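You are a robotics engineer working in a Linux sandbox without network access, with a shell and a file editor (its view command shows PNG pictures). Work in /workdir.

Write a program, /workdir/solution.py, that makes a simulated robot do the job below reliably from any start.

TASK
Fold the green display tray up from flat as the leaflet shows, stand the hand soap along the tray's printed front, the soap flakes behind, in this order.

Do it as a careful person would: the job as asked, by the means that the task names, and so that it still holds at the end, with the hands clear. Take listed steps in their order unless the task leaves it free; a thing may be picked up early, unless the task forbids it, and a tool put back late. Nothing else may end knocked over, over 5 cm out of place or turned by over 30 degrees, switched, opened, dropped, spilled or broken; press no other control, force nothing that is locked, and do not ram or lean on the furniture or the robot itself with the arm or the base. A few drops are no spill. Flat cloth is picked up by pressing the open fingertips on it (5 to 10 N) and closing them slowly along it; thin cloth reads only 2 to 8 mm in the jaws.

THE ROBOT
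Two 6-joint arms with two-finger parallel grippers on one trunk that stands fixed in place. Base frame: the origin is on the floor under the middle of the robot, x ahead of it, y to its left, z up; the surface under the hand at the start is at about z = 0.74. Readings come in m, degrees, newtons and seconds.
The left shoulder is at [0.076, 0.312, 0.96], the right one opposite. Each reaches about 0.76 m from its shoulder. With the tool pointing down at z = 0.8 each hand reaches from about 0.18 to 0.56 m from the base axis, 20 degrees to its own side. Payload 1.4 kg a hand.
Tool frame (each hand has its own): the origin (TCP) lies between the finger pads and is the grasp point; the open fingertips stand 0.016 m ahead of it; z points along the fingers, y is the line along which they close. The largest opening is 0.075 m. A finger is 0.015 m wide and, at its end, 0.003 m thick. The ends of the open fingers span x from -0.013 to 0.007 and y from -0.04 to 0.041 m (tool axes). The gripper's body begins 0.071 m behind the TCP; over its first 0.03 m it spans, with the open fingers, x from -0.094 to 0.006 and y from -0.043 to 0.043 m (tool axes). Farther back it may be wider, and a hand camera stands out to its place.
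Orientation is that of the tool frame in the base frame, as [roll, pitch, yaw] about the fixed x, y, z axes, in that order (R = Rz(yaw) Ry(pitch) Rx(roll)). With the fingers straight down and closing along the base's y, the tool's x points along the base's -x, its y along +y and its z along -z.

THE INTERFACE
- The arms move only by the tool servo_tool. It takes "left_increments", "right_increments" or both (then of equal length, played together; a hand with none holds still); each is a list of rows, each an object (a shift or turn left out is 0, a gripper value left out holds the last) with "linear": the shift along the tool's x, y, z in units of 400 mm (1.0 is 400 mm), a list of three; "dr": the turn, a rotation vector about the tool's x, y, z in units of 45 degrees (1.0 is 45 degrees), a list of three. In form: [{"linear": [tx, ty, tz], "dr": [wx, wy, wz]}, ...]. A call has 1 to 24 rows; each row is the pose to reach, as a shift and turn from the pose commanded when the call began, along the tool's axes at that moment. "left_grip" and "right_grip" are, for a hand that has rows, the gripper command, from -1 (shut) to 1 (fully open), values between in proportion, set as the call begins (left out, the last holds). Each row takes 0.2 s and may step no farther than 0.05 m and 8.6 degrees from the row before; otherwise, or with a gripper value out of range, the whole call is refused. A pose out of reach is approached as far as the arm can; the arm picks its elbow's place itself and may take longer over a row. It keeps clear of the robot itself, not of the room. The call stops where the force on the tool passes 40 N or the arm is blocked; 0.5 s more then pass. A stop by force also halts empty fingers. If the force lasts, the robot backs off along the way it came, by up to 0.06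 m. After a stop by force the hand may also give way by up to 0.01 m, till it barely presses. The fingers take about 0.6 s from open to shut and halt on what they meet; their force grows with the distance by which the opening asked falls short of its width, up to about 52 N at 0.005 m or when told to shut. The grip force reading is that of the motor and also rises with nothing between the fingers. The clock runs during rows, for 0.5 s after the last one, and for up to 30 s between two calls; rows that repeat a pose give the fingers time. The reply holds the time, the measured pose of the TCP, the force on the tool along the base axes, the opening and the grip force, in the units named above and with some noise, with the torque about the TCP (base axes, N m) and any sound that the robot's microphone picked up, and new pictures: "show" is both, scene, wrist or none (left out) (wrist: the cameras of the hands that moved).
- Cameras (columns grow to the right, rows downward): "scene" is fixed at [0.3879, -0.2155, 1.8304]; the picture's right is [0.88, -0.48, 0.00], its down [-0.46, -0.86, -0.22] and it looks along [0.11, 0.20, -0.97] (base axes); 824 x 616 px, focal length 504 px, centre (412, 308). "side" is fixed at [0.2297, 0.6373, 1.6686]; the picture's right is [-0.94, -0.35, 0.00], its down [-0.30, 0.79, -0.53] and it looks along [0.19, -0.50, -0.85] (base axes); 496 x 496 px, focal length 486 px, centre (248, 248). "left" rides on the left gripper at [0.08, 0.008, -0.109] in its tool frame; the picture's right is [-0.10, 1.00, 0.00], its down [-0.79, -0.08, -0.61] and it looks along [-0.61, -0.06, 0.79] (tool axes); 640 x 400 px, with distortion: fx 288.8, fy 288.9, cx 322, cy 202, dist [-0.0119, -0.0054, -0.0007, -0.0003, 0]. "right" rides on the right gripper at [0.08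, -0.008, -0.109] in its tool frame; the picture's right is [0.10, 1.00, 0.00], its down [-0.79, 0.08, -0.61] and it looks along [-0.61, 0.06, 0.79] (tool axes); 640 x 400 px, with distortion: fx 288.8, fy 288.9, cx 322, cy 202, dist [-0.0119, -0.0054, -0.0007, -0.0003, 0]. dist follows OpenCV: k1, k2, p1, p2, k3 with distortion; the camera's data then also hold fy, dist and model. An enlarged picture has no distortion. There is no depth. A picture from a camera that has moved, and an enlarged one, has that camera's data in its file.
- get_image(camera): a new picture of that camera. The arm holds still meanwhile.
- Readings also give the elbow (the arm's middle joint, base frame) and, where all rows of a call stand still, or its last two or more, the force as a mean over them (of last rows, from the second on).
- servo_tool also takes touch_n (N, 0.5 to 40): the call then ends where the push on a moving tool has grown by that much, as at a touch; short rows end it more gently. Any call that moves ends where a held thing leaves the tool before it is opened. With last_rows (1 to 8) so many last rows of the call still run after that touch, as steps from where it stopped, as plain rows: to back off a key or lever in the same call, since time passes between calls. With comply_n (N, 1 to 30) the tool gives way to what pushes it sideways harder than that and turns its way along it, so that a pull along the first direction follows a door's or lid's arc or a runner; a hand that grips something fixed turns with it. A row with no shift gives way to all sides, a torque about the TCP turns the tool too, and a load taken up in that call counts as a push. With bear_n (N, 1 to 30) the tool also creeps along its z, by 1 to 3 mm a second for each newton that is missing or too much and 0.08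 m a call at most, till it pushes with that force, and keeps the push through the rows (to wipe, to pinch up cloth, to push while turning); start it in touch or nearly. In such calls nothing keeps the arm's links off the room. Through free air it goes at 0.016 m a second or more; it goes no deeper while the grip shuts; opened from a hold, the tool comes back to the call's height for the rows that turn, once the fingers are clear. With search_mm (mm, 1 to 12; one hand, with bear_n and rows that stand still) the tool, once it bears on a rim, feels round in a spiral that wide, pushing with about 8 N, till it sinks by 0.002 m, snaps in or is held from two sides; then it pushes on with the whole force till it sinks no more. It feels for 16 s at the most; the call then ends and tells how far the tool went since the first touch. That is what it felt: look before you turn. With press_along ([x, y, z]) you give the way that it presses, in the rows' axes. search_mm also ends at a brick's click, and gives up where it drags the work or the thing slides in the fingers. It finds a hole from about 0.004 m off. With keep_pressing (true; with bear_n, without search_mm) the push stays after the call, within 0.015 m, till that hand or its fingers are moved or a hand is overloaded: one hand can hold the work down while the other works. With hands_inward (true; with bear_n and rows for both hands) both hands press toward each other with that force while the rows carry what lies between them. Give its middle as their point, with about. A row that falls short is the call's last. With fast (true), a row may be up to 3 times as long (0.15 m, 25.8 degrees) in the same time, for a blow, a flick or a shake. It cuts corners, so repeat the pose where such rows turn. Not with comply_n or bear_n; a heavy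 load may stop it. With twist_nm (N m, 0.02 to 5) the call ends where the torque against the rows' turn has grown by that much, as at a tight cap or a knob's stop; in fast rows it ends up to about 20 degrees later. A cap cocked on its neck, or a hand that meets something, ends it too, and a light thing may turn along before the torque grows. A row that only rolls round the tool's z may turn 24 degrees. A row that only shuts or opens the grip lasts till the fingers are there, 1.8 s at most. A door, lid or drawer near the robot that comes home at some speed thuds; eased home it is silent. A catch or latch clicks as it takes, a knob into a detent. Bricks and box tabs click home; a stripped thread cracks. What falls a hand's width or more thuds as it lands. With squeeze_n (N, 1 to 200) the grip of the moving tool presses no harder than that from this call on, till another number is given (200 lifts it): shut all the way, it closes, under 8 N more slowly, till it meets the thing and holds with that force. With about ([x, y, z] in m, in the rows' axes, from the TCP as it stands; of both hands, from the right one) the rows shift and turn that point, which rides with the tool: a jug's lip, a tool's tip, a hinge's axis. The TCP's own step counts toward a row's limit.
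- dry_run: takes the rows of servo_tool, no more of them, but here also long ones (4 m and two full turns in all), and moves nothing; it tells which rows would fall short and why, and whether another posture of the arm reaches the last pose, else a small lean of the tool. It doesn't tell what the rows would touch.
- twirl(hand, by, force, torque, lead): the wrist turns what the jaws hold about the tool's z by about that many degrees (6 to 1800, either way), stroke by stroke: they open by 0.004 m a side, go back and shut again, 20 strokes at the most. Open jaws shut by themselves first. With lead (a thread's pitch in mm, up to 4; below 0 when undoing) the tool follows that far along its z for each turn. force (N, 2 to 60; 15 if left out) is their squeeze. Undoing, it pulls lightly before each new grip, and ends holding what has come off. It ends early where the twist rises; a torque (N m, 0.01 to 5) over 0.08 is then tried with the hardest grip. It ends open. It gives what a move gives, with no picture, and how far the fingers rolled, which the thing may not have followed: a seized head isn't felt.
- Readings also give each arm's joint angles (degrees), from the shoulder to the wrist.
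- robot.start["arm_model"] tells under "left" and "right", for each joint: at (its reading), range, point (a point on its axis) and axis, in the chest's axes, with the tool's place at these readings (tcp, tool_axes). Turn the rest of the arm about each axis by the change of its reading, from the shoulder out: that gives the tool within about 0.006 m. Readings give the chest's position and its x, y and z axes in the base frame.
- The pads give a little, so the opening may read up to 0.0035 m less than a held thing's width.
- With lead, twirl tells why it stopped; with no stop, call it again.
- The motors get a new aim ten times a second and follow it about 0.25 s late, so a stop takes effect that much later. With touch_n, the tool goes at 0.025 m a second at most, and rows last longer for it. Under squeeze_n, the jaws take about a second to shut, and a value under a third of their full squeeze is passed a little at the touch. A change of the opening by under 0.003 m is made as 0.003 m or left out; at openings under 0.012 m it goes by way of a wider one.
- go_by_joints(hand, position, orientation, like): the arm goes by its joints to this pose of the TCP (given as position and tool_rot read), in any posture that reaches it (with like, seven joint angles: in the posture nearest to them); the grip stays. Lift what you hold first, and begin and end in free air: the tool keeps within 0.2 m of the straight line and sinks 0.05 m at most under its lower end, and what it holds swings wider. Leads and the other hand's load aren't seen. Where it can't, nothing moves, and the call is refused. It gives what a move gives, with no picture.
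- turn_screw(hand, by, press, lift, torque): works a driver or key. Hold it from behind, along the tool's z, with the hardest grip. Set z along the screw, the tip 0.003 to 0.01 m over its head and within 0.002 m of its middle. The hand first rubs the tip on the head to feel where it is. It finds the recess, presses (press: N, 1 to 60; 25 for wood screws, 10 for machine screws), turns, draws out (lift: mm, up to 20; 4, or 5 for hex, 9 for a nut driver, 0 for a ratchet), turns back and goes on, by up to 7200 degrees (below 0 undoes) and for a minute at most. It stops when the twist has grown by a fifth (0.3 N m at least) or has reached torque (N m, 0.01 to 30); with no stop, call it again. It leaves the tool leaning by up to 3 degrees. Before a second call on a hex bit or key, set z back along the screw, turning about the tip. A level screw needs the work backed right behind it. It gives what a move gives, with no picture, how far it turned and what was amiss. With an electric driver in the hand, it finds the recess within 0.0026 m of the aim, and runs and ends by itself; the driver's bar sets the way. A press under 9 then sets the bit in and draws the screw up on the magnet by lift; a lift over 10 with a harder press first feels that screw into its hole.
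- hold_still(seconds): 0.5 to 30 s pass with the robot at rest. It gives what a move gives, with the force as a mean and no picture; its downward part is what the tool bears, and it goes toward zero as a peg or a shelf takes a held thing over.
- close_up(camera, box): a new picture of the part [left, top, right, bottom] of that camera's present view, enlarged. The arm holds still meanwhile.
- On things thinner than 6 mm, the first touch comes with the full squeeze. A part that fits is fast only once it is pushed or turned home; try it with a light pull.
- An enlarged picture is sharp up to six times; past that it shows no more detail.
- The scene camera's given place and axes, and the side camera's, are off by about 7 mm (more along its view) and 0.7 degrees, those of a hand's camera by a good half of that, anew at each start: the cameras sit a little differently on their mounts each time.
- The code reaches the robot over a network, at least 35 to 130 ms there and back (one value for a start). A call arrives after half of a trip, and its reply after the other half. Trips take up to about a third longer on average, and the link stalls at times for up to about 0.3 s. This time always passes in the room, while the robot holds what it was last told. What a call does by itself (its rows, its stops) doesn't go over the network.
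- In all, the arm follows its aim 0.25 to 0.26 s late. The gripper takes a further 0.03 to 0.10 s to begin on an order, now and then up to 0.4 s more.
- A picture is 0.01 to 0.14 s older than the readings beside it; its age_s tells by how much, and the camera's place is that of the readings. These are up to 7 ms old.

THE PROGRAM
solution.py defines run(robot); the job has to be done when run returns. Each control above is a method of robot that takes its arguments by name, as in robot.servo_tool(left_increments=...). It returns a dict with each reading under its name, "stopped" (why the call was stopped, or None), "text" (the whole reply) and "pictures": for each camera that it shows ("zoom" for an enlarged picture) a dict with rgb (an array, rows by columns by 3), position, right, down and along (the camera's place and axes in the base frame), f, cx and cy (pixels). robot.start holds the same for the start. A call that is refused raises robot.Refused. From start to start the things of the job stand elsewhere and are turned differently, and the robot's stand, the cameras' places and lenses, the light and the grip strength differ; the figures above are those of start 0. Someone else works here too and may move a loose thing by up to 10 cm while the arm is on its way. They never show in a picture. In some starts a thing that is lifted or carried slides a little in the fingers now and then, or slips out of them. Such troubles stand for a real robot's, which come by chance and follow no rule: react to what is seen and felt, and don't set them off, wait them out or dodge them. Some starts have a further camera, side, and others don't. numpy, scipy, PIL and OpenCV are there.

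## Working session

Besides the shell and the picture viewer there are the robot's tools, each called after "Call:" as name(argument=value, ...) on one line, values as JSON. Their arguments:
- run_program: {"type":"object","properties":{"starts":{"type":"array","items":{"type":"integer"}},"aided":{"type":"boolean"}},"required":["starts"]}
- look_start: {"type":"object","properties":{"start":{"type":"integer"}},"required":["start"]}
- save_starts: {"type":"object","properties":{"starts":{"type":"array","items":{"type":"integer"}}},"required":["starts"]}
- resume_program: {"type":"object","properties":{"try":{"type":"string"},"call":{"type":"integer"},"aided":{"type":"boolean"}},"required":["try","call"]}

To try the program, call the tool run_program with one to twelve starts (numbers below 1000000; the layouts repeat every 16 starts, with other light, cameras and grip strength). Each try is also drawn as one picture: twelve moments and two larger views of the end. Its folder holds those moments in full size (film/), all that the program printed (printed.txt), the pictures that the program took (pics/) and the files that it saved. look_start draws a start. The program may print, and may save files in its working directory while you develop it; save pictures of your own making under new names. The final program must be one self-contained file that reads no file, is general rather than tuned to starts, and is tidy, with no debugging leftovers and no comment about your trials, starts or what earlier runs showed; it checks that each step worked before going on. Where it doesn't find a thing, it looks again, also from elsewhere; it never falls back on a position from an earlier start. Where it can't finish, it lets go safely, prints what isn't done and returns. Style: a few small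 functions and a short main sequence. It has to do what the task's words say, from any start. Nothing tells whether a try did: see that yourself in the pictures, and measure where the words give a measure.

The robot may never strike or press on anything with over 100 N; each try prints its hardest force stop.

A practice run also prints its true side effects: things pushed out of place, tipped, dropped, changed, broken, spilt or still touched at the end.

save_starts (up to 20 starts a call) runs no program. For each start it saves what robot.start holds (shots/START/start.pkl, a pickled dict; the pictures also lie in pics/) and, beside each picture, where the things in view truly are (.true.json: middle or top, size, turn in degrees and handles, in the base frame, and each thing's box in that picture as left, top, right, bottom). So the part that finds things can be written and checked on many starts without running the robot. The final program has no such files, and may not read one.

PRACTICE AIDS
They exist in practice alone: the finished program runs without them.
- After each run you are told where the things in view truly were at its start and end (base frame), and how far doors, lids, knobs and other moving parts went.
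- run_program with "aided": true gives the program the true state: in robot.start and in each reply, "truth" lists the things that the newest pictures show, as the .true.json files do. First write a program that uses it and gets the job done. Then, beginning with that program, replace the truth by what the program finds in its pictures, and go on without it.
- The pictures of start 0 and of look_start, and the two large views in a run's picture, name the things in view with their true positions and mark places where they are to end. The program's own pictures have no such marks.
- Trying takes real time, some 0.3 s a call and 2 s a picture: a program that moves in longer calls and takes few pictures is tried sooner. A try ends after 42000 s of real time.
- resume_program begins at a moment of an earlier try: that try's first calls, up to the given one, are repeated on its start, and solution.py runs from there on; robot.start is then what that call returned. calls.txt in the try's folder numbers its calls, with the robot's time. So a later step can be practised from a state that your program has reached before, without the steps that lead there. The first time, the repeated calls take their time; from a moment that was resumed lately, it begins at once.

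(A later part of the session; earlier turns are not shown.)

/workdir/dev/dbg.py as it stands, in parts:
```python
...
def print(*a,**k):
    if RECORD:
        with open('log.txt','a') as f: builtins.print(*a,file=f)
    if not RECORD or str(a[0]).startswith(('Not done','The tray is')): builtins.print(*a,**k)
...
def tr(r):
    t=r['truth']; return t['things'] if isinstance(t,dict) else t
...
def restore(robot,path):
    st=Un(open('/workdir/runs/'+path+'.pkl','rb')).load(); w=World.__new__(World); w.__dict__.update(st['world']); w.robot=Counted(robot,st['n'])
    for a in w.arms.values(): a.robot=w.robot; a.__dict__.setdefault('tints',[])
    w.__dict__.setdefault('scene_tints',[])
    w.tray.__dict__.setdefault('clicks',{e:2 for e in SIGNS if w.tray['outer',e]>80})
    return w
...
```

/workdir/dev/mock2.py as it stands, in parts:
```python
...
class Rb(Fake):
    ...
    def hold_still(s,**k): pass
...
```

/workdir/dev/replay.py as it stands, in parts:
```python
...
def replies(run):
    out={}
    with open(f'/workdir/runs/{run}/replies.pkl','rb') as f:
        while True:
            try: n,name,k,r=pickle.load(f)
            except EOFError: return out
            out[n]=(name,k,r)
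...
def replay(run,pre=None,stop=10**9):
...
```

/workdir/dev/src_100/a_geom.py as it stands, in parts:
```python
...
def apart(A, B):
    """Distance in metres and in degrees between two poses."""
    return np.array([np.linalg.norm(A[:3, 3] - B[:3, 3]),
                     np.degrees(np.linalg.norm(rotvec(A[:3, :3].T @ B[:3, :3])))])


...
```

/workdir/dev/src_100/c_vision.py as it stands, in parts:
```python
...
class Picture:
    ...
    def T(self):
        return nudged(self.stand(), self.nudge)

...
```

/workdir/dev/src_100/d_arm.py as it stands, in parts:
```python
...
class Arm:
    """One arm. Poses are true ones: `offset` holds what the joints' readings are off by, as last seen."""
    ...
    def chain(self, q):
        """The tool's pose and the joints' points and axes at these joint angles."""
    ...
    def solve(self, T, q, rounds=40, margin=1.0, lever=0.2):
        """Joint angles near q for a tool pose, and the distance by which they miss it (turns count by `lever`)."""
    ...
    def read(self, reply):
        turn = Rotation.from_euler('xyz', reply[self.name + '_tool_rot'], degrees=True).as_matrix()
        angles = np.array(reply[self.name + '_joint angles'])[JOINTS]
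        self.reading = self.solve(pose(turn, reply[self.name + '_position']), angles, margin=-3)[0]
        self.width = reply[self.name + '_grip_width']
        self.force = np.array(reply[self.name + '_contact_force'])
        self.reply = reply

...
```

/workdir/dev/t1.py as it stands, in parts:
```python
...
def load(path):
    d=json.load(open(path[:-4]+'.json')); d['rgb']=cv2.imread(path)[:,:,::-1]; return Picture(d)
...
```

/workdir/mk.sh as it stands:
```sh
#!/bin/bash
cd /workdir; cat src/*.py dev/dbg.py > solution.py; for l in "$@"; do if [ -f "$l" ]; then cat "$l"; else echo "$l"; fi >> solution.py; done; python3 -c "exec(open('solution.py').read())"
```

View /workdir/v/a.png

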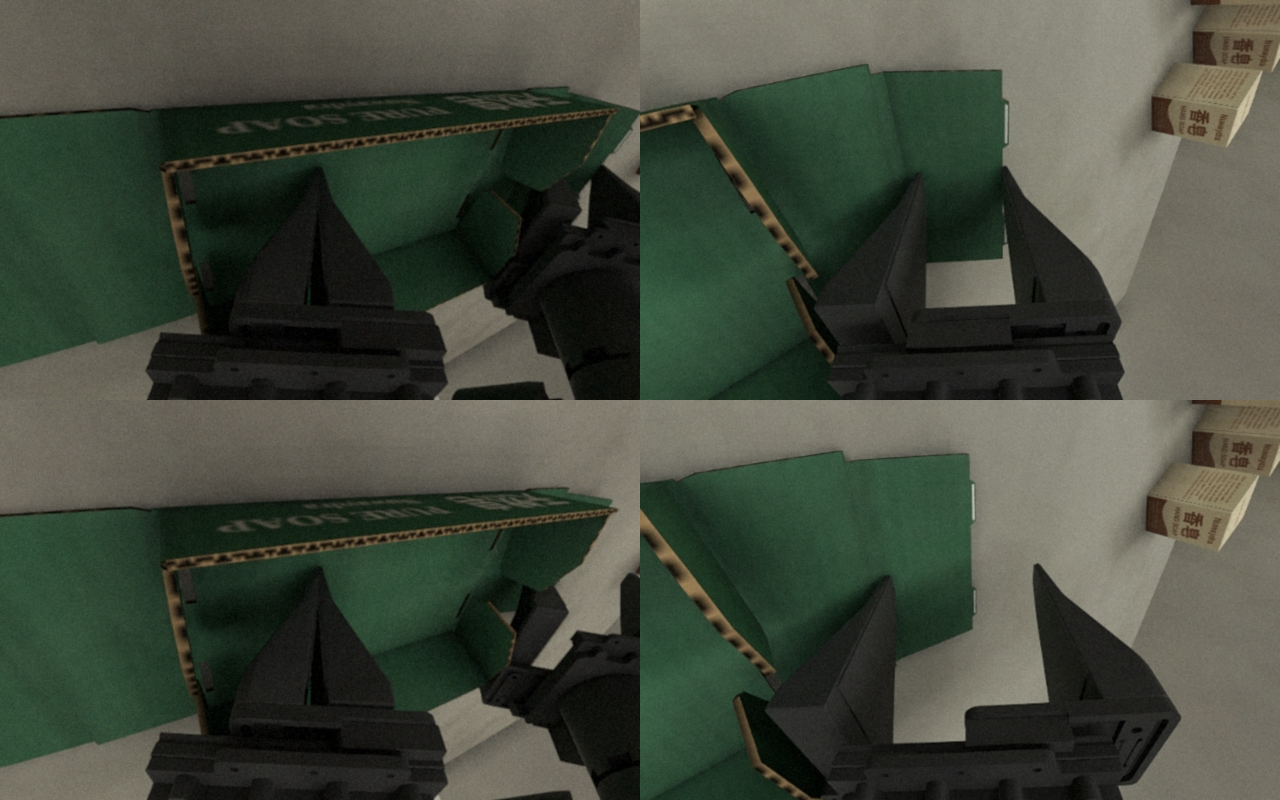

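```bash
cd /workdir && python3 - <<'E'
import pickle
for run in ('101_start87','101_start89'):
    f=open('runs/%s/replies.pkl'%run,'rb'); R=[]
    while True:
        try: R.append(pickle.load(f))
        except EOFError: break
    for i,(n,name,k,r) in enumerate(R):
        if isinstance(r,dict) and 'out of reach' in r.get('text',''):
            for n,name,k,r in R[i-5:i+2]:
                arm='left' if 'left_increments' in k else 'right'
                print(run,n,name,arm,{a:b for a,b in k.items() if 'grip' in a},len(k.get(arm+'_increments',[])),r[arm+'_joint angles'],r[arm+'_position'],r[arm+'_grip_width'])
            print(R[i][3]['text'][:500])
st=pickle.load(open('runs/101_start87/start.pkl','rb')); print(st['arm_model']['right']['range'])
E
python3 dev/calls.py 101_start87 613 628 "right inner,right outer"
```

```text
101_start87 498 servo_tool right {'right_grip': -0.696} 5 [60.1, 50.3, 0.0, 83.6, 24.2, 116.8, 53.5] [0.3495, 0.1169, 0.7709] 0.0112
101_start87 499 servo_tool left {} 3 [3.8, 60.1, 0.0, 86.2, 40.9, 13.8, -7.6] [0.4246, 0.1154, 0.8079] 0.0
101_start87 500 servo_tool right {'right_grip': -0.5466666666666666} 2 [60.1, 50.3, 0.0, 83.6, 24.8, 117.2, 53.5] [0.349, 0.1139, 0.7699] 0.0174
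101_start87 501 servo_tool right {'right_grip': -0.7173333333333334} 5 [60.2, 50.4, 0.0, 83.6, 24.5, 116.9, 53.6] [0.3486, 0.1158, 0.7701] 0.0109
101_start87 502 servo_tool left {} 3 [3.8, 60.2, 0.0, 86.2, 40.9, 13.7, -7.5] [0.4245, 0.1154, 0.8079] 0.0
101_start87 503 servo_tool right {'right_grip': -0.5466666666666666} 2 [60.2, 50.3, 0.0, 83.6, 24.4, 116.9, 53.6] [0.3487, 0.1165, 0.7709] 0.017
101_start87 504 go_by_joints right {} 0 [60.3, 50.3, 0.0, 83.6, 24.4, 116.9, 53.6] [0.3484, 0.1168, 0.771] 0.017
time_s: 1232.0
left_position: [0.4246, 0.1155, 0.808]
left_tool_rot: [-103.6, -0.1, 174.5]
left_contact_force: [-0.3, -2.2, 19.5]
left_mean force: [-0.49, -1.87, 19.57]
left_torque: [0.17, -0.37, -0.03]
left_grip_width: 0.0
left_gripper_force: 38.9
left_joint angles: [3.8, 60.2, 0.0, 86.2, 40.9, 13.7, -7.5]
left_elbow: [0.3079, 0.2841, 1.0911]
right_position: [0.3487, 0.1165, 0.7709]
right_tool_rot: [176.7, 33.9, -179.6]
right_contact_force: [0.1, 1.1, 0.3]
right_mean force: [0.48, 0.76, 0.13]
r
101_start89 441 servo_tool right {'right_grip': -0.5466666666666666} 2 [59.6, 50.9, 0.0, 83.3, 25.5, 115.5, 52.9] [0.348, 0.1109, 0.7652] 0.0167
101_start89 442 servo_tool right {'right_grip': -0.7386666666666667} 5 [59.6, 50.9, 0.0, 83.3, 24.9, 115.2, 52.4] [0.3478, 0.1138, 0.766] 0.0133
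101_start89 443 servo_tool left {} 6 [6.7, 61.6, 0.0, 82.5, 45.1, 21.0, -8.0] [0.4188, 0.1035, 0.7918] 0.0
101_start89 444 servo_tool right {'right_grip': -0.7386666666666667} 5 [59.6, 51.3, 0.0, 82.2, 26.3, 115.2, 53.3] [0.3485, 0.1139, 0.7658] 0.0103
101_start89 445 servo_tool left {} 3 [6.7, 61.6, 0.0, 82.5, 45.1, 21.2, -8.0] [0.4187, 0.1037, 0.7913] 0.0
101_start89 446 servo_tool right {'right_grip': -0.5466666666666666} 2 [59.6, 51.3, 0.0, 82.1, 26.3, 115.1, 53.2] [0.348, 0.115, 0.7664] 0.0171
101_start89 447 go_by_joints right {} 0 [59.7, 51.3, 0.0, 82.1, 26.3, 115.1, 53.2] [0.3476, 0.1152, 0.7663] 0.0171
time_s: 1113.4
left_position: [0.4187, 0.1038, 0.7913]
left_tool_rot: [-110.9, -1.8, 170.4]
left_contact_force: [1.1, -2.4, 13.8]
left_mean force: [0.77, -2.58, 14.55]
left_torque: [-0.07, -0.11, 0.07]
left_grip_width: 0.0
left_gripper_force: 35.6
left_joint angles: [6.7, 61.6, 0.0, 82.5, 45.1, 21.2, -8.0]
left_elbow: [0.311, 0.2699, 1.0858]
right_position: [0.348, 0.115, 0.7664]
right_tool_rot: [177.3, 31.8, -178.9]
right_contact_force: [0.3, 1.3, -0.2]
right_mean force: [0.49, 0.78, -0.04]
rig
[[-148.0, 173.0], [-88.0, 118.0], [0.0, 0.0], [2.0, 175.0], [-88.0, 88.0], [2.0, 178.0], [-118.0, 118.0]]
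613 l  r8 1438s 364,54,759 w0 F-5,2,23   riw:88 row:90
614 r grip=1.00 r24 1443s 381,-185,801 w75 F1,0,2  
615 r grip=1.00 r1 1444s 386,-183,800 w75 F0,0,2  
616 r grip=1.00 r3 1446s 385,-190,773 w75 F1,0,3  
617 r  r1 1446s 382,-190,772 w75 F-1,1,1  
618 r  r1 1447s 385,-192,774 w75 F-4,-1,1  
619 r  r1 1448s 390,-190,775 w75 F-5,-1,2  
620 r  r6 1450s 386,-193,756 w75 F2,-1,6  
621 r ze_n=30.00grip=0.47 r5 1451s 386,-189,757 w57 F-2,-1,3  
622 r  r7 1453s 386,-188,754 w56 F-1,-4,23  
623 r ze_n=17.00grip=0.07 r6 1460s 386,-186,754 w52 F0,-5,24  
624 r  r23 1465s 382,-160,762 w39 F-11,-15,18   row:89
625 h
626 r ze_n=200.00grip=1.00 r9 1473s 382,-191,762 w74 F4,2,8  
627 r  r5 1475s 391,-188,779 w74 F0,1,-4  
628 l  r9 1477s 369,48,835 w0 F-1,1,-3   row:90
```

```bash
cd /workdir && cat dev/near.py; python3 - <<'E'
import pickle
for run in ('101_start87',):
    f=open('runs/%s/replies.pkl'%run,'rb'); R=[]
    while True:
        try: R.append(pickle.load(f))
        except EOFError: break
    for i,(n,name,k,r) in enumerate(R):
        if isinstance(r,dict) and 'out of reach' in r.get('text',''):
            print(n,k); print([l for l in r['text'].split('\n') if 'out of reach' in l or 'note' in l]); print({a:b for a,b in r.items() if not a.startswith(('left','right','text','truth','chest'))})
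E
```

```text
# nearest approach of the two arms' modelled parts in recorded runs
exec(open('/workdir/dev/replay.py').read())
from scipy.optimize import minimize
from scipy.spatial import ConvexHull
NAMES='f1 f2 body cam wrist motor fore upper'.split()
def gjk(A,B):
    x=A.mean(0)-B.mean(0)
    for _ in range(200):
        s=A[(A@x).argmin()]-B[(B@x).argmax()]; d=x-s
        if d@x<1e-7: break
        x=x-np.clip(d@x/(d@d),0,1)*d
    return np.linalg.norm(x)
def sep(a,b):
    return min((gjk(A,B),NAMES[i],NAMES[j]) for i,A in enumerate(a) for j,B in enumerate(b) if np.linalg.norm(A.mean(0)-B.mean(0))<0.35) if any(np.linalg.norm(A.mean(0)-B.mean(0))<0.35 for A in a for B in b) else (1,'','')
def arms_of(run_):
    pre=sorted(glob.glob(f'/workdir/runs/{run_}/pre*.pkl'))[0]
    class R0: start=None; Refused=Exception
    return restore(R0,pre[14:-4]).arms
def at(arms,r):
    for a in arms.values(): a.read(r); a.offset[:]=a.usual_offset
    return sep(arms[1].parts(),arms[-1].parts())
if __name__=='__main__' and len(sys.argv)>1:
  for run_ in sys.argv[1:]:
    R=replies(run_); arms=arms_of(run_); out=[]
    for n,(name,k,r) in R.items():
        if isinstance(r,dict) and 'left_position' in r and np.linalg.norm(np.array(r['left_position'])-r['right_position'])<0.3 and name!='get_image':
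            d=at(arms,r)
            if d[0]<0.04: out.append((n,d,r['left_tool_rot'][0],r['right_tool_rot'][0]))
    groups=[]
    for o in out:
        if groups and o[0]-groups[-1][-1][0]<4: groups[-1].append(o)
        else: groups.append([o])
    print(run_,' | '.join('%d-%d %.0f %s/%s'%(g[0][0],g[-1][0],1000*m[1][0],*m[1][1:]) for g in groups for m in [min(g,key=lambda o:o[1][0])]))
503 {'right_grip': -0.5466666666666666, 'right_increments': [{'linear': [0.0, 0.0, 0.0], 'dr': [-2.1579758867512624e-16, 8.809796014793949e-18, 1.1891825185766363e-16]}, {'linear': [0.0, 0.0, 0.0], 'dr': [-2.1579758867512624e-16, 8.809796014793949e-18, 1.1891825185766363e-16]}]}
["right hand out of reach, approached as far as the arm can: row 1 (row 1: the arm can't take that pose from this posture; short by 0.0 m and 3.0 degrees)"]
{'stopped': None, 'time_s': 1232.0, 'pictures': {}}
```

```bash
cd /workdir && cat > /tmp/t.py <<'E'
exec(open('/workdir/dev/replay.py').read())
_play=Arm.play
def play(self,steps,*a,**k):
    try: return _play(self,steps,*a,**k)
    finally:
        n=WORLD.robot.n
        if n>=490 and self.side<0:
            q=self.solve(self.commanded,self.reading,margin=-5)[0]
            print(n,'cmd',q.round(1),'read',self.reading.round(1),'gap',apart(self.commanded,self.chain(self.reading)[0]).round(3))
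Arm.play=play
replay('101_start87',440,504)
E
python3 /tmp/t.py 2>&1 | cut -c1-170; python3 dev/near.py 101_start87 101_start89 101_start93
```

```text
[440] 1s 0.382,-0.002,1 err -2,-2,-0.2 W+73/72 W-82/82 E++87/87 E-+88/88 I+17/16 E+-100/86 E--89/88
== roll the left end over
  pk 452 r 0.95 tip 2,-1,1 T -2,4,0
  pinch [ 5.  5. 29.] 0.0198
STOP stopped in row 9 (right hand): the held thing left the tool; the commanded pose is now the measured one
STOP stopped in row 4 (right hand): the held thing left the tool; the commanded pose is now the measured one
STOP stopped in row 4 (right hand): the held thing left the tool; the commanded pose is now the measured one
  pinch [2. 4. 8.] 0.0167
STOP stopped in row 3 (right hand): the held thing left the tool; the commanded pose is now the measured one
493 cmd [ 60.   51.5  84.   24.4 116.5  52.2] read [ 60.3  49.8  83.6  24.9 117.4  52.9] gap [0.018 2.204]
493 cmd [ 60.   51.5  84.   24.4 116.5  52.2] read [ 60.3  49.8  83.6  24.9 117.4  52.9] gap [0.018 2.204]
495 cmd [ 60.   51.5  84.   24.4 116.5  52.2] read [ 60.2  50.3  83.6  24.5 117.1  52.6] gap [0.014 1.807]
STOP stopped in row 2 (right hand): the held thing left the tool; the commanded pose is now the measured one
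498 cmd [ 60.   51.1  84.   26.3 118.2  53.9] read [ 60.1  50.3  83.6  24.2 116.8  53.5] gap [0.017 3.435]
498 cmd [ 60.   51.1  84.   26.3 118.2  53.9] read [ 60.1  50.3  83.6  24.2 116.8  53.5] gap [0.017 3.435]
500 cmd [ 60.   51.1  84.   26.3 118.2  53.9] read [ 60.1  50.4  83.7  24.7 117.2  53.5] gap [0.014 2.674]
501 cmd [ 60.   51.1  84.   26.3 118.2  53.9] read [ 60.2  50.4  83.6  24.5 116.9  53.6] gap [0.016 3.071]
SHORT right ["arm can: row 1 (row 1: the arm can't take that pose from this posture; short by 0.0 m and 3.0 degrees)"]
504 cmd [ 60.2  50.3  83.7  24.3 116.9  53.5] read [ 60.3  50.3  83.6  24.4 116.9  53.6] gap [0.    0.001]
Trouble: the right arm fell short of a pose
505 cmd [ 60.2  50.3  83.7  24.3 116.9  53.5] read [ 60.3  50.3  83.6  24.4 116.9  53.6] gap [0.    0.001]
stop 505
101_start87 436-437 34 motor/motor | 466-466 37 body/f1 | 470-474 38 f2/f2 | 479-507 25 body/body | 537-561 28 body/body | 653-654 39 motor/motor | 684-696 26 body/body
101_start89 384-385 38 motor/motor | 417-450 27 body/body | 497-562 28 body/body | 590-654 26 body/body | 744-758 27 body/body
101_start93 393-394 35 motor/motor | 421-457 24 body/body | 515-516 38 motor/motor | 546-569 26 body/body
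```

```bash
cd /workdir && cat > dev/e9.py <<'E'
def run(robot):
    f=open('/workdir/runs/101_start85/replies.pkl','rb')
    while True:
        n,name,k,r=pickle.load(f)
        if n==727: break
    R=Rotation.from_euler('xyz',robot.start['left_tool_rot'],degrees=True).as_matrix()
    rows=[dict(x,linear=(np.array(x['linear'])+R.T@Z*DZ/0.4).tolist()) for x in k['left_increments']]
    def show(r): builtins.print(r['left_position'],r['left_joint angles'],r['left_contact_force'],[(x['name'][:8],x['centre'],x['yaw']) for x in tr(r) if x['name'] in('green display tray','hand soap box') and x['centre'][1]<0.2])
    show(robot.start)
    show(robot.servo_tool(left_increments=rows[:NR]))
E
./mk.sh dev/e9.py "DZ=0.02; NR=12"
```

```text
(no output)
```

Call:
resume_program(try="101_start85", call=726, aided=true)

```text
start 85: the program ran to its end; ended at 1724 s after 1 calls; force stops 0; side effects: hand soap is still touched; picture: runs/103_start85/film.png
truly, at the start (base frame, m): green display tray middle [0.484, 0.096, 0.741], turned -94.0 degrees; hand soap box middle [0.556, 0.491, 0.78], turned -2.0 degrees; hand soap box middle [0.672, 0.39, 0.78], turned 81.0 degrees; hand soap box middle [0.625, 0.278, 0.78], turned 4.0 degrees; soap flakes box middle [0.449, -0.255, 0.802], turned -98.0 degrees; soap flakes box middle [0.698, -0.194, 0.802], turned 97.0 degrees; green display tray right front ear middle [0.387, -0.029, 0.741], turned to 0.0 degrees (shut 90.0, open 0.0); green display tray right inner wall middle [0.469, -0.097, 0.741], turned to 0.0 degrees (shut 90.0, open 0.0); green display tray right wall top middle [0.471, -0.068, 0.741], turned to 0.0 degrees (shut 90.0, open 0.0); green display tray right outer wall middle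 [0.473, -0.038, 0.741], turned to 0.0 degrees (shut 90.0, open 0.0); green display tray front wall middle [0.396, 0.103, 0.741], turned to 0.0 degrees (shut 90.0, open 0.0); green display tray right back ear middle [0.56, -0.042, 0.741], turned to 0.0 degrees (shut 90.0, open 0.0); green display tray back wall middle [0.572, 0.089, 0.741], turned to 0.0 degrees (shut 90.0, open 0.0); green display tray left inner wall middle [0.499, 0.29, 0.741], turned to 0.0 degrees (shut 90.0, open 0.0); green display tray left front ear middle [0.408, 0.235, 0.741], turned to 0.0 degrees (shut 90.0, open 0.0); green display tray left wall top middle [0.497, 0.261, 0.741], turned to 0.0 degrees (shut 90.0, open 0.0)
truly, at the end (base frame, m): green display tray middle [0.411, -0.002, 0.742], turned -91.0 degrees; hand soap box middle [0.556, 0.491, 0.78], turned -2.0 degrees; hand soap box middle [0.514, 0.038, 0.818], turned -61.0 degrees; hand soap box middle [0.438, 0.513, 0.78], turned 31.0 degrees; soap flakes box middle [0.43, -0.538, 0.802], turned 147.0 degrees; soap flakes box middle [0.698, -0.194, 0.802], turned 97.0 degrees; green display tray back wall middle [0.473, -0.003, 0.768], turned to 89.4 degrees (shut 90.0, open 0.0); green display tray left back ear middle [0.447, 0.102, 0.767], turned to 89.5 degrees (shut 90.0, open 0.0); green display tray left wall top middle [0.413, 0.103, 0.794], turned to 93.4 degrees (shut 90.0, open 0.0); green display tray left inner wall middle [0.413, 0.099, 0.768], turned to 85.8 degrees (shut 90.0, open 0.0); green display tray left outer wall middle [0.413, 0.106, 0.768], turned to 89.5 degrees (shut 90.0, open 0.0); green display tray left front ear middle [0.378, 0.103, 0.767], turned to 89.5 degrees (shut 90.0, open 0.0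); green display tray right back ear middle [0.444, -0.108, 0.767], turned to 89.5 degrees (shut 90.0, open 0.0); green display tray front wall middle [0.349, -0.001, 0.768], turned to 89.3 degrees (shut 90.0, open 0.0); green display tray right wall top middle [0.409, -0.108, 0.794], turned to 94.9 degrees (shut 90.0, open 0.0); green display tray right inner wall middle [0.409, -0.104, 0.768], turned to 84.3 degrees (shut 90.0, open 0.0)
truly, parts that move: green display tray right front ear turns from 90 (shut) to 0 (open) degrees: 0 at the start, -5.1 to 172 on the way, 89.5 at the end; green display tray right inner wall turns from 90 (shut) to 0 (open) degrees: 0 at the start, -0.1 to 98.1 on the way, 84.3 at the end; green display tray right wall top turns from 90 (shut) to 0 (open) degrees: 0 at the start, -0.1 to 98.1 on the way, 94.9 at the end; green display tray right outer wall turns from 90 (shut) to 0 (open) degrees: 0 at the start, -0.1 to 89.9 on the way, 89.5 at the end; green display tray front wall turns from 90 (shut) to 0 (open) degrees: 0 at the start, 0 to 138.3 on the way, 89.3 at the end; green display tray right back ear turns from 90 (shut) to 0 (open) degrees: 0 at the start, -7.1 to 172 on the way, 89.5 at the end; green display tray back wall turns from 90 (shut) to 0 (open) degrees: 0 at the start, 0 to 139.8 on the way, 89.4 at the end; green display tray left inner wall turns from 90 (shut) to 0 (open) degrees: 0 at the start, 0 to 120 on the way, 85.8 at the end
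[0.5465, 0.0308, 0.8729] [28.3, 69.2, 0.0, 21.0, 70.4, 80.5, -28.5] [-0.5, 0.0, -3.8] [('green di', [0.418, -0.003, 0.742], -94.0), ('hand soa', [0.525, 0.045, 0.807], -58.0)]
[0.5198, 0.0321, 0.8559] [29.6, 69.8, 0.0, 22.7, 74.5, 80.4, -29.8] [-20.0, 11.5, -11.9] [('green di', [0.411, -0.002, 0.742], -91.0), ('hand soa', [0.514, 0.039, 0.817], -61.0)]
```

```bash
cd /workdir; cat runs/103_start85/calls.txt | tail -2 | cut -c1-400; python3 dev/calls.py 101_start85 724 733 "hand soap box" ; cat > dev/e9.py <<'E'
def run(robot):
    f=open('/workdir/runs/101_start85/replies.pkl','rb')
    while True:
        n,name,k,r=pickle.load(f)
        if n==727: break
    def show(r): builtins.print(r['time_s'],r['left_position'],r['left_tool_rot'],r['left_joint angles'],r['left_contact_force'],[(x['name'][:8],x['centre'],x['yaw']) for x in tr(r) if x['name'] in('green display tray','hand soap box') and x['centre'][1]<0.2],r['stopped'])
    show(robot.start)
    for i in range(3): show(robot.hold_still(seconds=0.5))
    show(robot.servo_tool(left_increments=k['left_increments'][:1]))
    show(robot.hold_still(seconds=1))
E
./mk.sh dev/e9.py
```

```text
726 1722.7 s servo_tool
727 1723.5 s servo_tool
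724 l  r6 1714s 458,249,814 w75 F-1,0,3   hsb:556,491,780/-2 hsb:463,250,780/-5 hsb:438,513,780/31
725 l ze_n=18.00grip=-1.00 r6 1717s 458,249,813 w52 F-2,0,2   hsb:556,491,780/-2 hsb:463,249,780/-5 hsb:438,513,780/31
726 l  r24 1723s 546,31,873 w52 F-2,1,-4   hsb:556,491,780/-2 hsb:525,45,807/-58 hsb:438,513,780/31
727 l  r12 1726s 382,-67,888 w52 F9,-8,0   hsb:556,491,780/-2 hsb:412,-91,892/-93 hsb:438,513,780/31
728 r ze_n=200.00grip=1.00 r24 1731s 344,-444,1010 w75 F4,-3,2   hsb:556,491,780/-2 hsb:387,-64,850/-93 hsb:438,513,780/31
729 r ze_n=200.00grip=1.00 r17 1735s 386,-272,1035 w75 F4,-1,2   hsb:556,491,780/-2 hsb:387,-64,850/-93 hsb:438,513,780/31
730 left hsb:556,491,780/-2 hsb:387,-64,850/-93 hsb:438,513,780/31
731 right hsb:556,491,780/-2 hsb:387,-64,850/-93 hsb:438,513,780/31
732 l  r24 1742s 578,180,862 w52 F15,-4,-1   hsb:556,491,780/-2 hsb:590,176,832/-24 hsb:438,513,780/31
733 l  r11 1745s 456,245,840 w52 F3,-1,-2   hsb:556,491,780/-2 hsb:461,244,805/-7 hsb:438,513,780/31
```

Call:
resume_program(try="101_start85", call=726, aided=true)

```text
start 85: the program ran to its end; ended at 1728 s after 5 calls; force stops 0; side effects: hand soap is still touched; picture: runs/104_start85/film.png
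truly, at the start (base frame, m): green display tray middle [0.484, 0.096, 0.741], turned -94.0 degrees; hand soap box middle [0.556, 0.491, 0.78], turned -2.0 degrees; hand soap box middle [0.672, 0.39, 0.78], turned 81.0 degrees; hand soap box middle [0.625, 0.278, 0.78], turned 4.0 degrees; soap flakes box middle [0.449, -0.255, 0.802], turned -98.0 degrees; soap flakes box middle [0.698, -0.194, 0.802], turned 97.0 degrees; green display tray right front ear middle [0.387, -0.029, 0.741], turned to 0.0 degrees (shut 90.0, open 0.0); green display tray right inner wall middle [0.469, -0.097, 0.741], turned to 0.0 degrees (shut 90.0, open 0.0); green display tray right wall top middle [0.471, -0.068, 0.741], turned to 0.0 degrees (shut 90.0, open 0.0); green display tray right outer wall middle [0.473, -0.038, 0.741], turned to 0.0 degrees (shut 90.0, open 0.0); green display tray front wall middle [0.396, 0.103, 0.741], turned to 0.0 degrees (shut 90.0, open 0.0); green display tray right back ear middle [0.56, -0.042, 0.741], turned to 0.0 degrees (shut 90.0, open 0.0); green display tray back wall middle [0.572, 0.089, 0.741], turned to 0.0 degrees (shut 90.0, open 0.0); green display tray left inner wall middle [0.499, 0.29, 0.741], turned to 0.0 degrees (shut 90.0, open 0.0); green display tray left front ear middle [0.408, 0.235, 0.741], turned to 0.0 degrees (shut 90.0, open 0.0); green display tray left wall top middle [0.497, 0.261, 0.741], turned to 0.0 degrees (shut 90.0, open 0.0)
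truly, at the end (base frame, m): green display tray middle [0.406, -0.003, 0.742], turned -90.0 degrees; hand soap box middle [0.556, 0.491, 0.78], turned -2.0 degrees; hand soap box middle [0.507, 0.025, 0.817], turned -64.0 degrees; hand soap box middle [0.438, 0.513, 0.78], turned 31.0 degrees; soap flakes box middle [0.43, -0.538, 0.802], turned 147.0 degrees; soap flakes box middle [0.698, -0.194, 0.802], turned 97.0 degrees; green display tray back wall middle [0.468, -0.004, 0.768], turned to 89.4 degrees (shut 90.0, open 0.0); green display tray left wall top middle [0.406, 0.102, 0.794], turned to 93.4 degrees (shut 90.0, open 0.0); green display tray left outer wall middle [0.407, 0.105, 0.768], turned to 89.5 degrees (shut 90.0, open 0.0); green display tray right wall top middle [0.405, -0.109, 0.794], turned to 94.9 degrees (shut 90.0, open 0.0); green display tray front wall middle [0.344, -0.003, 0.768], turned to 89.3 degrees (shut 90.0, open 0.0); green display tray right inner wall middle [0.405, -0.105, 0.768], turned to 84.3 degrees (shut 90.0, open 0.0); green display tray right outer wall middle [0.405, -0.112, 0.768], turned to 89.5 degrees (shut 90.0, open 0.0); leaflet middle [0.888, -0.04, 0.873], turned -102.0 degrees
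truly, parts that move: green display tray right front ear turns from 90 (shut) to 0 (open) degrees: 0 at the start, 0 to 0 on the way, 0 at the end; green display tray right inner wall turns from 90 (shut) to 0 (open) degrees: 0 at the start, 0 to 84.3 on the way, 84.3 at the end; green display tray right wall top turns from 90 (shut) to 0 (open) degrees: 0 at the start, 0 to 94.9 on the way, 94.9 at the end; green display tray right outer wall turns from 90 (shut) to 0 (open) degrees: 0 at the start, 0 to 89.5 on the way, 89.5 at the end; green display tray front wall turns from 90 (shut) to 0 (open) degrees: 0 at the start, 0 to 89.3 on the way, 89.3 at the end; green display tray right back ear turns from 90 (shut) to 0 (open) degrees: 0 at the start, 0 to 0 on the way, 0 at the end; green display tray back wall turns from 90 (shut) to 0 (open) degrees: 0 at the start, 0 to 89.4 on the way, 89.4 at the end; green display tray left inner wall turns from 90 (shut) to 0 (open) degrees: 0 at the start, 0 to 0 on the way, 0 at the end
1722.7 [0.5465, 0.0308, 0.8729] [178.6, 21.5, 121.3] [28.3, 69.2, 0.0, 21.0, 70.4, 80.5, -28.5] [-0.5, 0.0, -3.8] [('green di', [0.418, -0.003, 0.742], -94.0), ('hand soa', [0.525, 0.045, 0.807], -58.0)] None
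1723.8 [0.5278, 0.04, 0.8478] [-178.3, 16.4, 121.9] [28.4, 69.4, 0.0, 25.6, 71.6, 80.4, -28.9] [-19.2, 10.7, -10.5] [('green di', [0.416, -0.003, 0.742], -93.0), ('hand soa', [0.521, 0.046, 0.807], -59.0)] None
1724.8 [0.5279, 0.0399, 0.848] [-178.3, 16.4, 121.8] [28.4, 69.3, 0.0, 25.6, 71.6, 80.4, -28.9] [-18.0, 8.9, -10.7] [('green di', [0.416, -0.003, 0.742], -93.0), ('hand soa', [0.521, 0.046, 0.807], -59.0)] None
1725.9 [0.528, 0.0399, 0.8482] [-178.3, 16.4, 121.8] [28.4, 69.3, 0.0, 25.6, 71.6, 80.4, -28.9] [-18.2, 10.6, -10.6] [('green di', [0.416, -0.003, 0.742], -93.0), ('hand soa', [0.521, 0.046, 0.807], -59.0)] None
1726.7 [0.5141, 0.0208, 0.854] [-178.4, 16.2, 117.6] [30.9, 69.3, 0.0, 24.3, 73.2, 80.3, -30.6] [-23.2, 12.9, -12.9] [('green di', [0.407, -0.003, 0.742], -91.0), ('hand soa', [0.509, 0.027, 0.814], -63.0)] None
1728.2 [0.5141, 0.0196, 0.8583] [-178.6, 16.7, 117.1] [31.0, 68.6, 0.0, 24.6, 73.2, 80.1, -30.9] [-24.0, 14.4, -13.3] [('green di', [0.406, -0.003, 0.742], -90.0), ('hand soa', [0.507, 0.025, 0.817], -64.0)] None
```

```bash
cd /workdir && cat > dev/e9.py <<'E'
def run(robot):
    w=restore(robot,'101_start85/pre709'); arm=w.arms[1]
    def show(r): builtins.print(r['time_s'],r['left_position'],r['left_joint angles'],r['left_contact_force'],[x['centre'] for x in tr(r) if x['name'] in('hand soap box') and x['centre'][1]<0.2 and x['centre'][2]>0.79],r['stopped'],'reach' in r['text'])
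    show(robot.start)
    show(robot.hold_still(seconds=0.5))
    r=robot.get_image(camera='scene'); cv2.imwrite('s.png',np.asarray(r['pictures']['scene']['rgb'],np.uint8)[...,::-1])
    R=Rotation.from_euler('xyz',robot.start['left_tool_rot'],degrees=True).as_matrix()
    def mv(d):
        show(robot.servo_tool(left_increments=[dict(linear=(R.T@np.array(d)*s/0.4).tolist()) for s in (0.33,0.67,1,1)]))
    mv((-0.02,0.03,0.04)); mv((-0.03,0.03,0)); mv((0.03,-0.03,0)); mv((0.01,-0.01,0));mv((0.01,-0.01,0));mv((0.0,-0.01,-0.01)); show(robot.hold_still(seconds=1))
E
./mk.sh dev/e9.py
```

```text
(no output)
```

Call:
resume_program(try="101_start85", call=726, aided=true)

```text
start 85: the program ran to its end; ended at 1733 s after 9 calls; force stops 0; side effects: hand soap is still touched; picture: runs/105_start85/film.png
truly, at the start (base frame, m): green display tray middle [0.484, 0.096, 0.741], turned -94.0 degrees; hand soap box middle [0.556, 0.491, 0.78], turned -2.0 degrees; hand soap box middle [0.672, 0.39, 0.78], turned 81.0 degrees; hand soap box middle [0.625, 0.278, 0.78], turned 4.0 degrees; soap flakes box middle [0.449, -0.255, 0.802], turned -98.0 degrees; soap flakes box middle [0.698, -0.194, 0.802], turned 97.0 degrees; green display tray right front ear middle [0.387, -0.029, 0.741], turned to 0.0 degrees (shut 90.0, open 0.0); green display tray right inner wall middle [0.469, -0.097, 0.741], turned to 0.0 degrees (shut 90.0, open 0.0); green display tray right wall top middle [0.471, -0.068, 0.741], turned to 0.0 degrees (shut 90.0, open 0.0); green display tray right outer wall middle [0.473, -0.038, 0.741], turned to 0.0 degrees (shut 90.0, open 0.0); green display tray front wall middle [0.396, 0.103, 0.741], turned to 0.0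 degrees (shut 90.0, open 0.0); green display tray right back ear middle [0.56, -0.042, 0.741], turned to 0.0 degrees (shut 90.0, open 0.0); green display tray back wall middle [0.572, 0.089, 0.741], turned to 0.0 degrees (shut 90.0, open 0.0); green display tray left inner wall middle [0.499, 0.29, 0.741], turned to 0.0 degrees (shut 90.0, open 0.0); green display tray left front ear middle [0.408, 0.235, 0.741], turned to 0.0 degrees (shut 90.0, open 0.0); green display tray left wall top middle [0.497, 0.261, 0.741], turned to 0.0 degrees (shut 90.0, open 0.0)
truly, at the end (base frame, m): green display tray middle [0.416, -0.003, 0.742], turned -93.0 degrees; hand soap box middle [0.556, 0.491, 0.78], turned -2.0 degrees; hand soap box middle [0.525, 0.047, 0.872], turned -60.0 degrees; hand soap box middle [0.438, 0.513, 0.78], turned 31.0 degrees; soap flakes box middle [0.43, -0.538, 0.802], turned 147.0 degrees; soap flakes box middle [0.698, -0.194, 0.802], turned 97.0 degrees; green display tray back wall middle [0.477, -0.005, 0.768], turned to 89.4 degrees (shut 90.0, open 0.0); green display tray left wall top middle [0.421, 0.103, 0.794], turned to 93.4 degrees (shut 90.0, open 0.0); green display tray left outer wall middle [0.421, 0.106, 0.768], turned to 89.5 degrees (shut 90.0, open 0.0); green display tray front wall middle [0.354, 0.0, 0.768], turned to 89.3 degrees (shut 90.0, open 0.0); green display tray right wall top middle [0.411, -0.108, 0.794], turned to 94.9 degrees (shut 90.0, open 0.0); green display tray right inner wall middle [0.411, -0.104, 0.768], turned to 84.3 degrees (shut 90.0, open 0.0); green display tray right outer wall middle [0.411, -0.111, 0.768], turned to 89.5 degrees (shut 90.0, open 0.0); leaflet middle [0.888, -0.04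, 0.873], turned -102.0 degrees
truly, parts that move: green display tray right front ear turns from 90 (shut) to 0 (open) degrees: 0 at the start, 0 to 0 on the way, 0 at the end; green display tray right inner wall turns from 90 (shut) to 0 (open) degrees: 0 at the start, 0 to 84.3 on the way, 84.3 at the end; green display tray right wall top turns from 90 (shut) to 0 (open) degrees: 0 at the start, 0 to 94.9 on the way, 94.9 at the end; green display tray right outer wall turns from 90 (shut) to 0 (open) degrees: 0 at the start, 0 to 89.5 on the way, 89.5 at the end; green display tray front wall turns from 90 (shut) to 0 (open) degrees: 0 at the start, 0 to 89.3 on the way, 89.3 at the end; green display tray right back ear turns from 90 (shut) to 0 (open) degrees: 0 at the start, 0 to 0 on the way, 0 at the end; green display tray back wall turns from 90 (shut) to 0 (open) degrees: 0 at the start, 0 to 89.4 on the way, 89.4 at the end; green display tray left inner wall turns from 90 (shut) to 0 (open) degrees: 0 at the start, 0 to 0 on the way, 0 at the end
1722.7 [0.5465, 0.0308, 0.8729] [28.3, 69.2, 0.0, 21.0, 70.4, 80.5, -28.5] [-0.5, 0.0, -3.8] [[0.525, 0.045, 0.807]] None False
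1723.8 [0.5278, 0.04, 0.8478] [28.4, 69.4, 0.0, 25.6, 71.6, 80.4, -28.9] [-19.2, 10.7, -10.5] [[0.521, 0.046, 0.807]] None False
1725.2 [0.5171, 0.0644, 0.9106] [26.5, 53.8, 0.0, 41.5, 68.4, 80.0, -30.8] [12.0, -6.3, 0.2] [[0.54, 0.052, 0.905]] None False
1726.6 [0.4895, 0.0914, 0.9191] [25.1, 39.5, 0.0, 64.8, 58.1, 79.5, -32.3] [9.7, -5.0, 0.4] [[0.521, 0.075, 0.918]] None False
1727.9 [0.524, 0.0635, 0.9334] [26.2, 50.0, 0.0, 43.9, 65.5, 79.5, -31.9] [-9.1, 4.5, -5.2] [[0.531, 0.062, 0.898]] None False
1729.3 [0.5322, 0.0547, 0.9343] [26.6, 56.4, 0.0, 31.8, 71.4, 79.5, -31.4] [-11.1, 6.0, -5.3] [[0.535, 0.055, 0.895]] None False
1730.2 [0.5408, 0.0489, 0.9393] [26.8, 61.7, 0.0, 20.7, 75.8, 79.5, -31.3] [-5.7, 3.5, -2.4] [[0.529, 0.057, 0.88]] None True
1731.6 [0.5299, 0.0431, 0.9128] [27.8, 64.4, 0.0, 20.9, 76.8, 79.6, -30.3] [-15.6, 7.6, -6.2] [[0.525, 0.047, 0.872]] None False
1733.1 [0.5298, 0.043, 0.9126] [27.8, 64.4, 0.0, 20.9, 76.8, 79.6, -30.3] [-14.9, 8.4, -6.0] [[0.525, 0.047, 0.872]] None False
```

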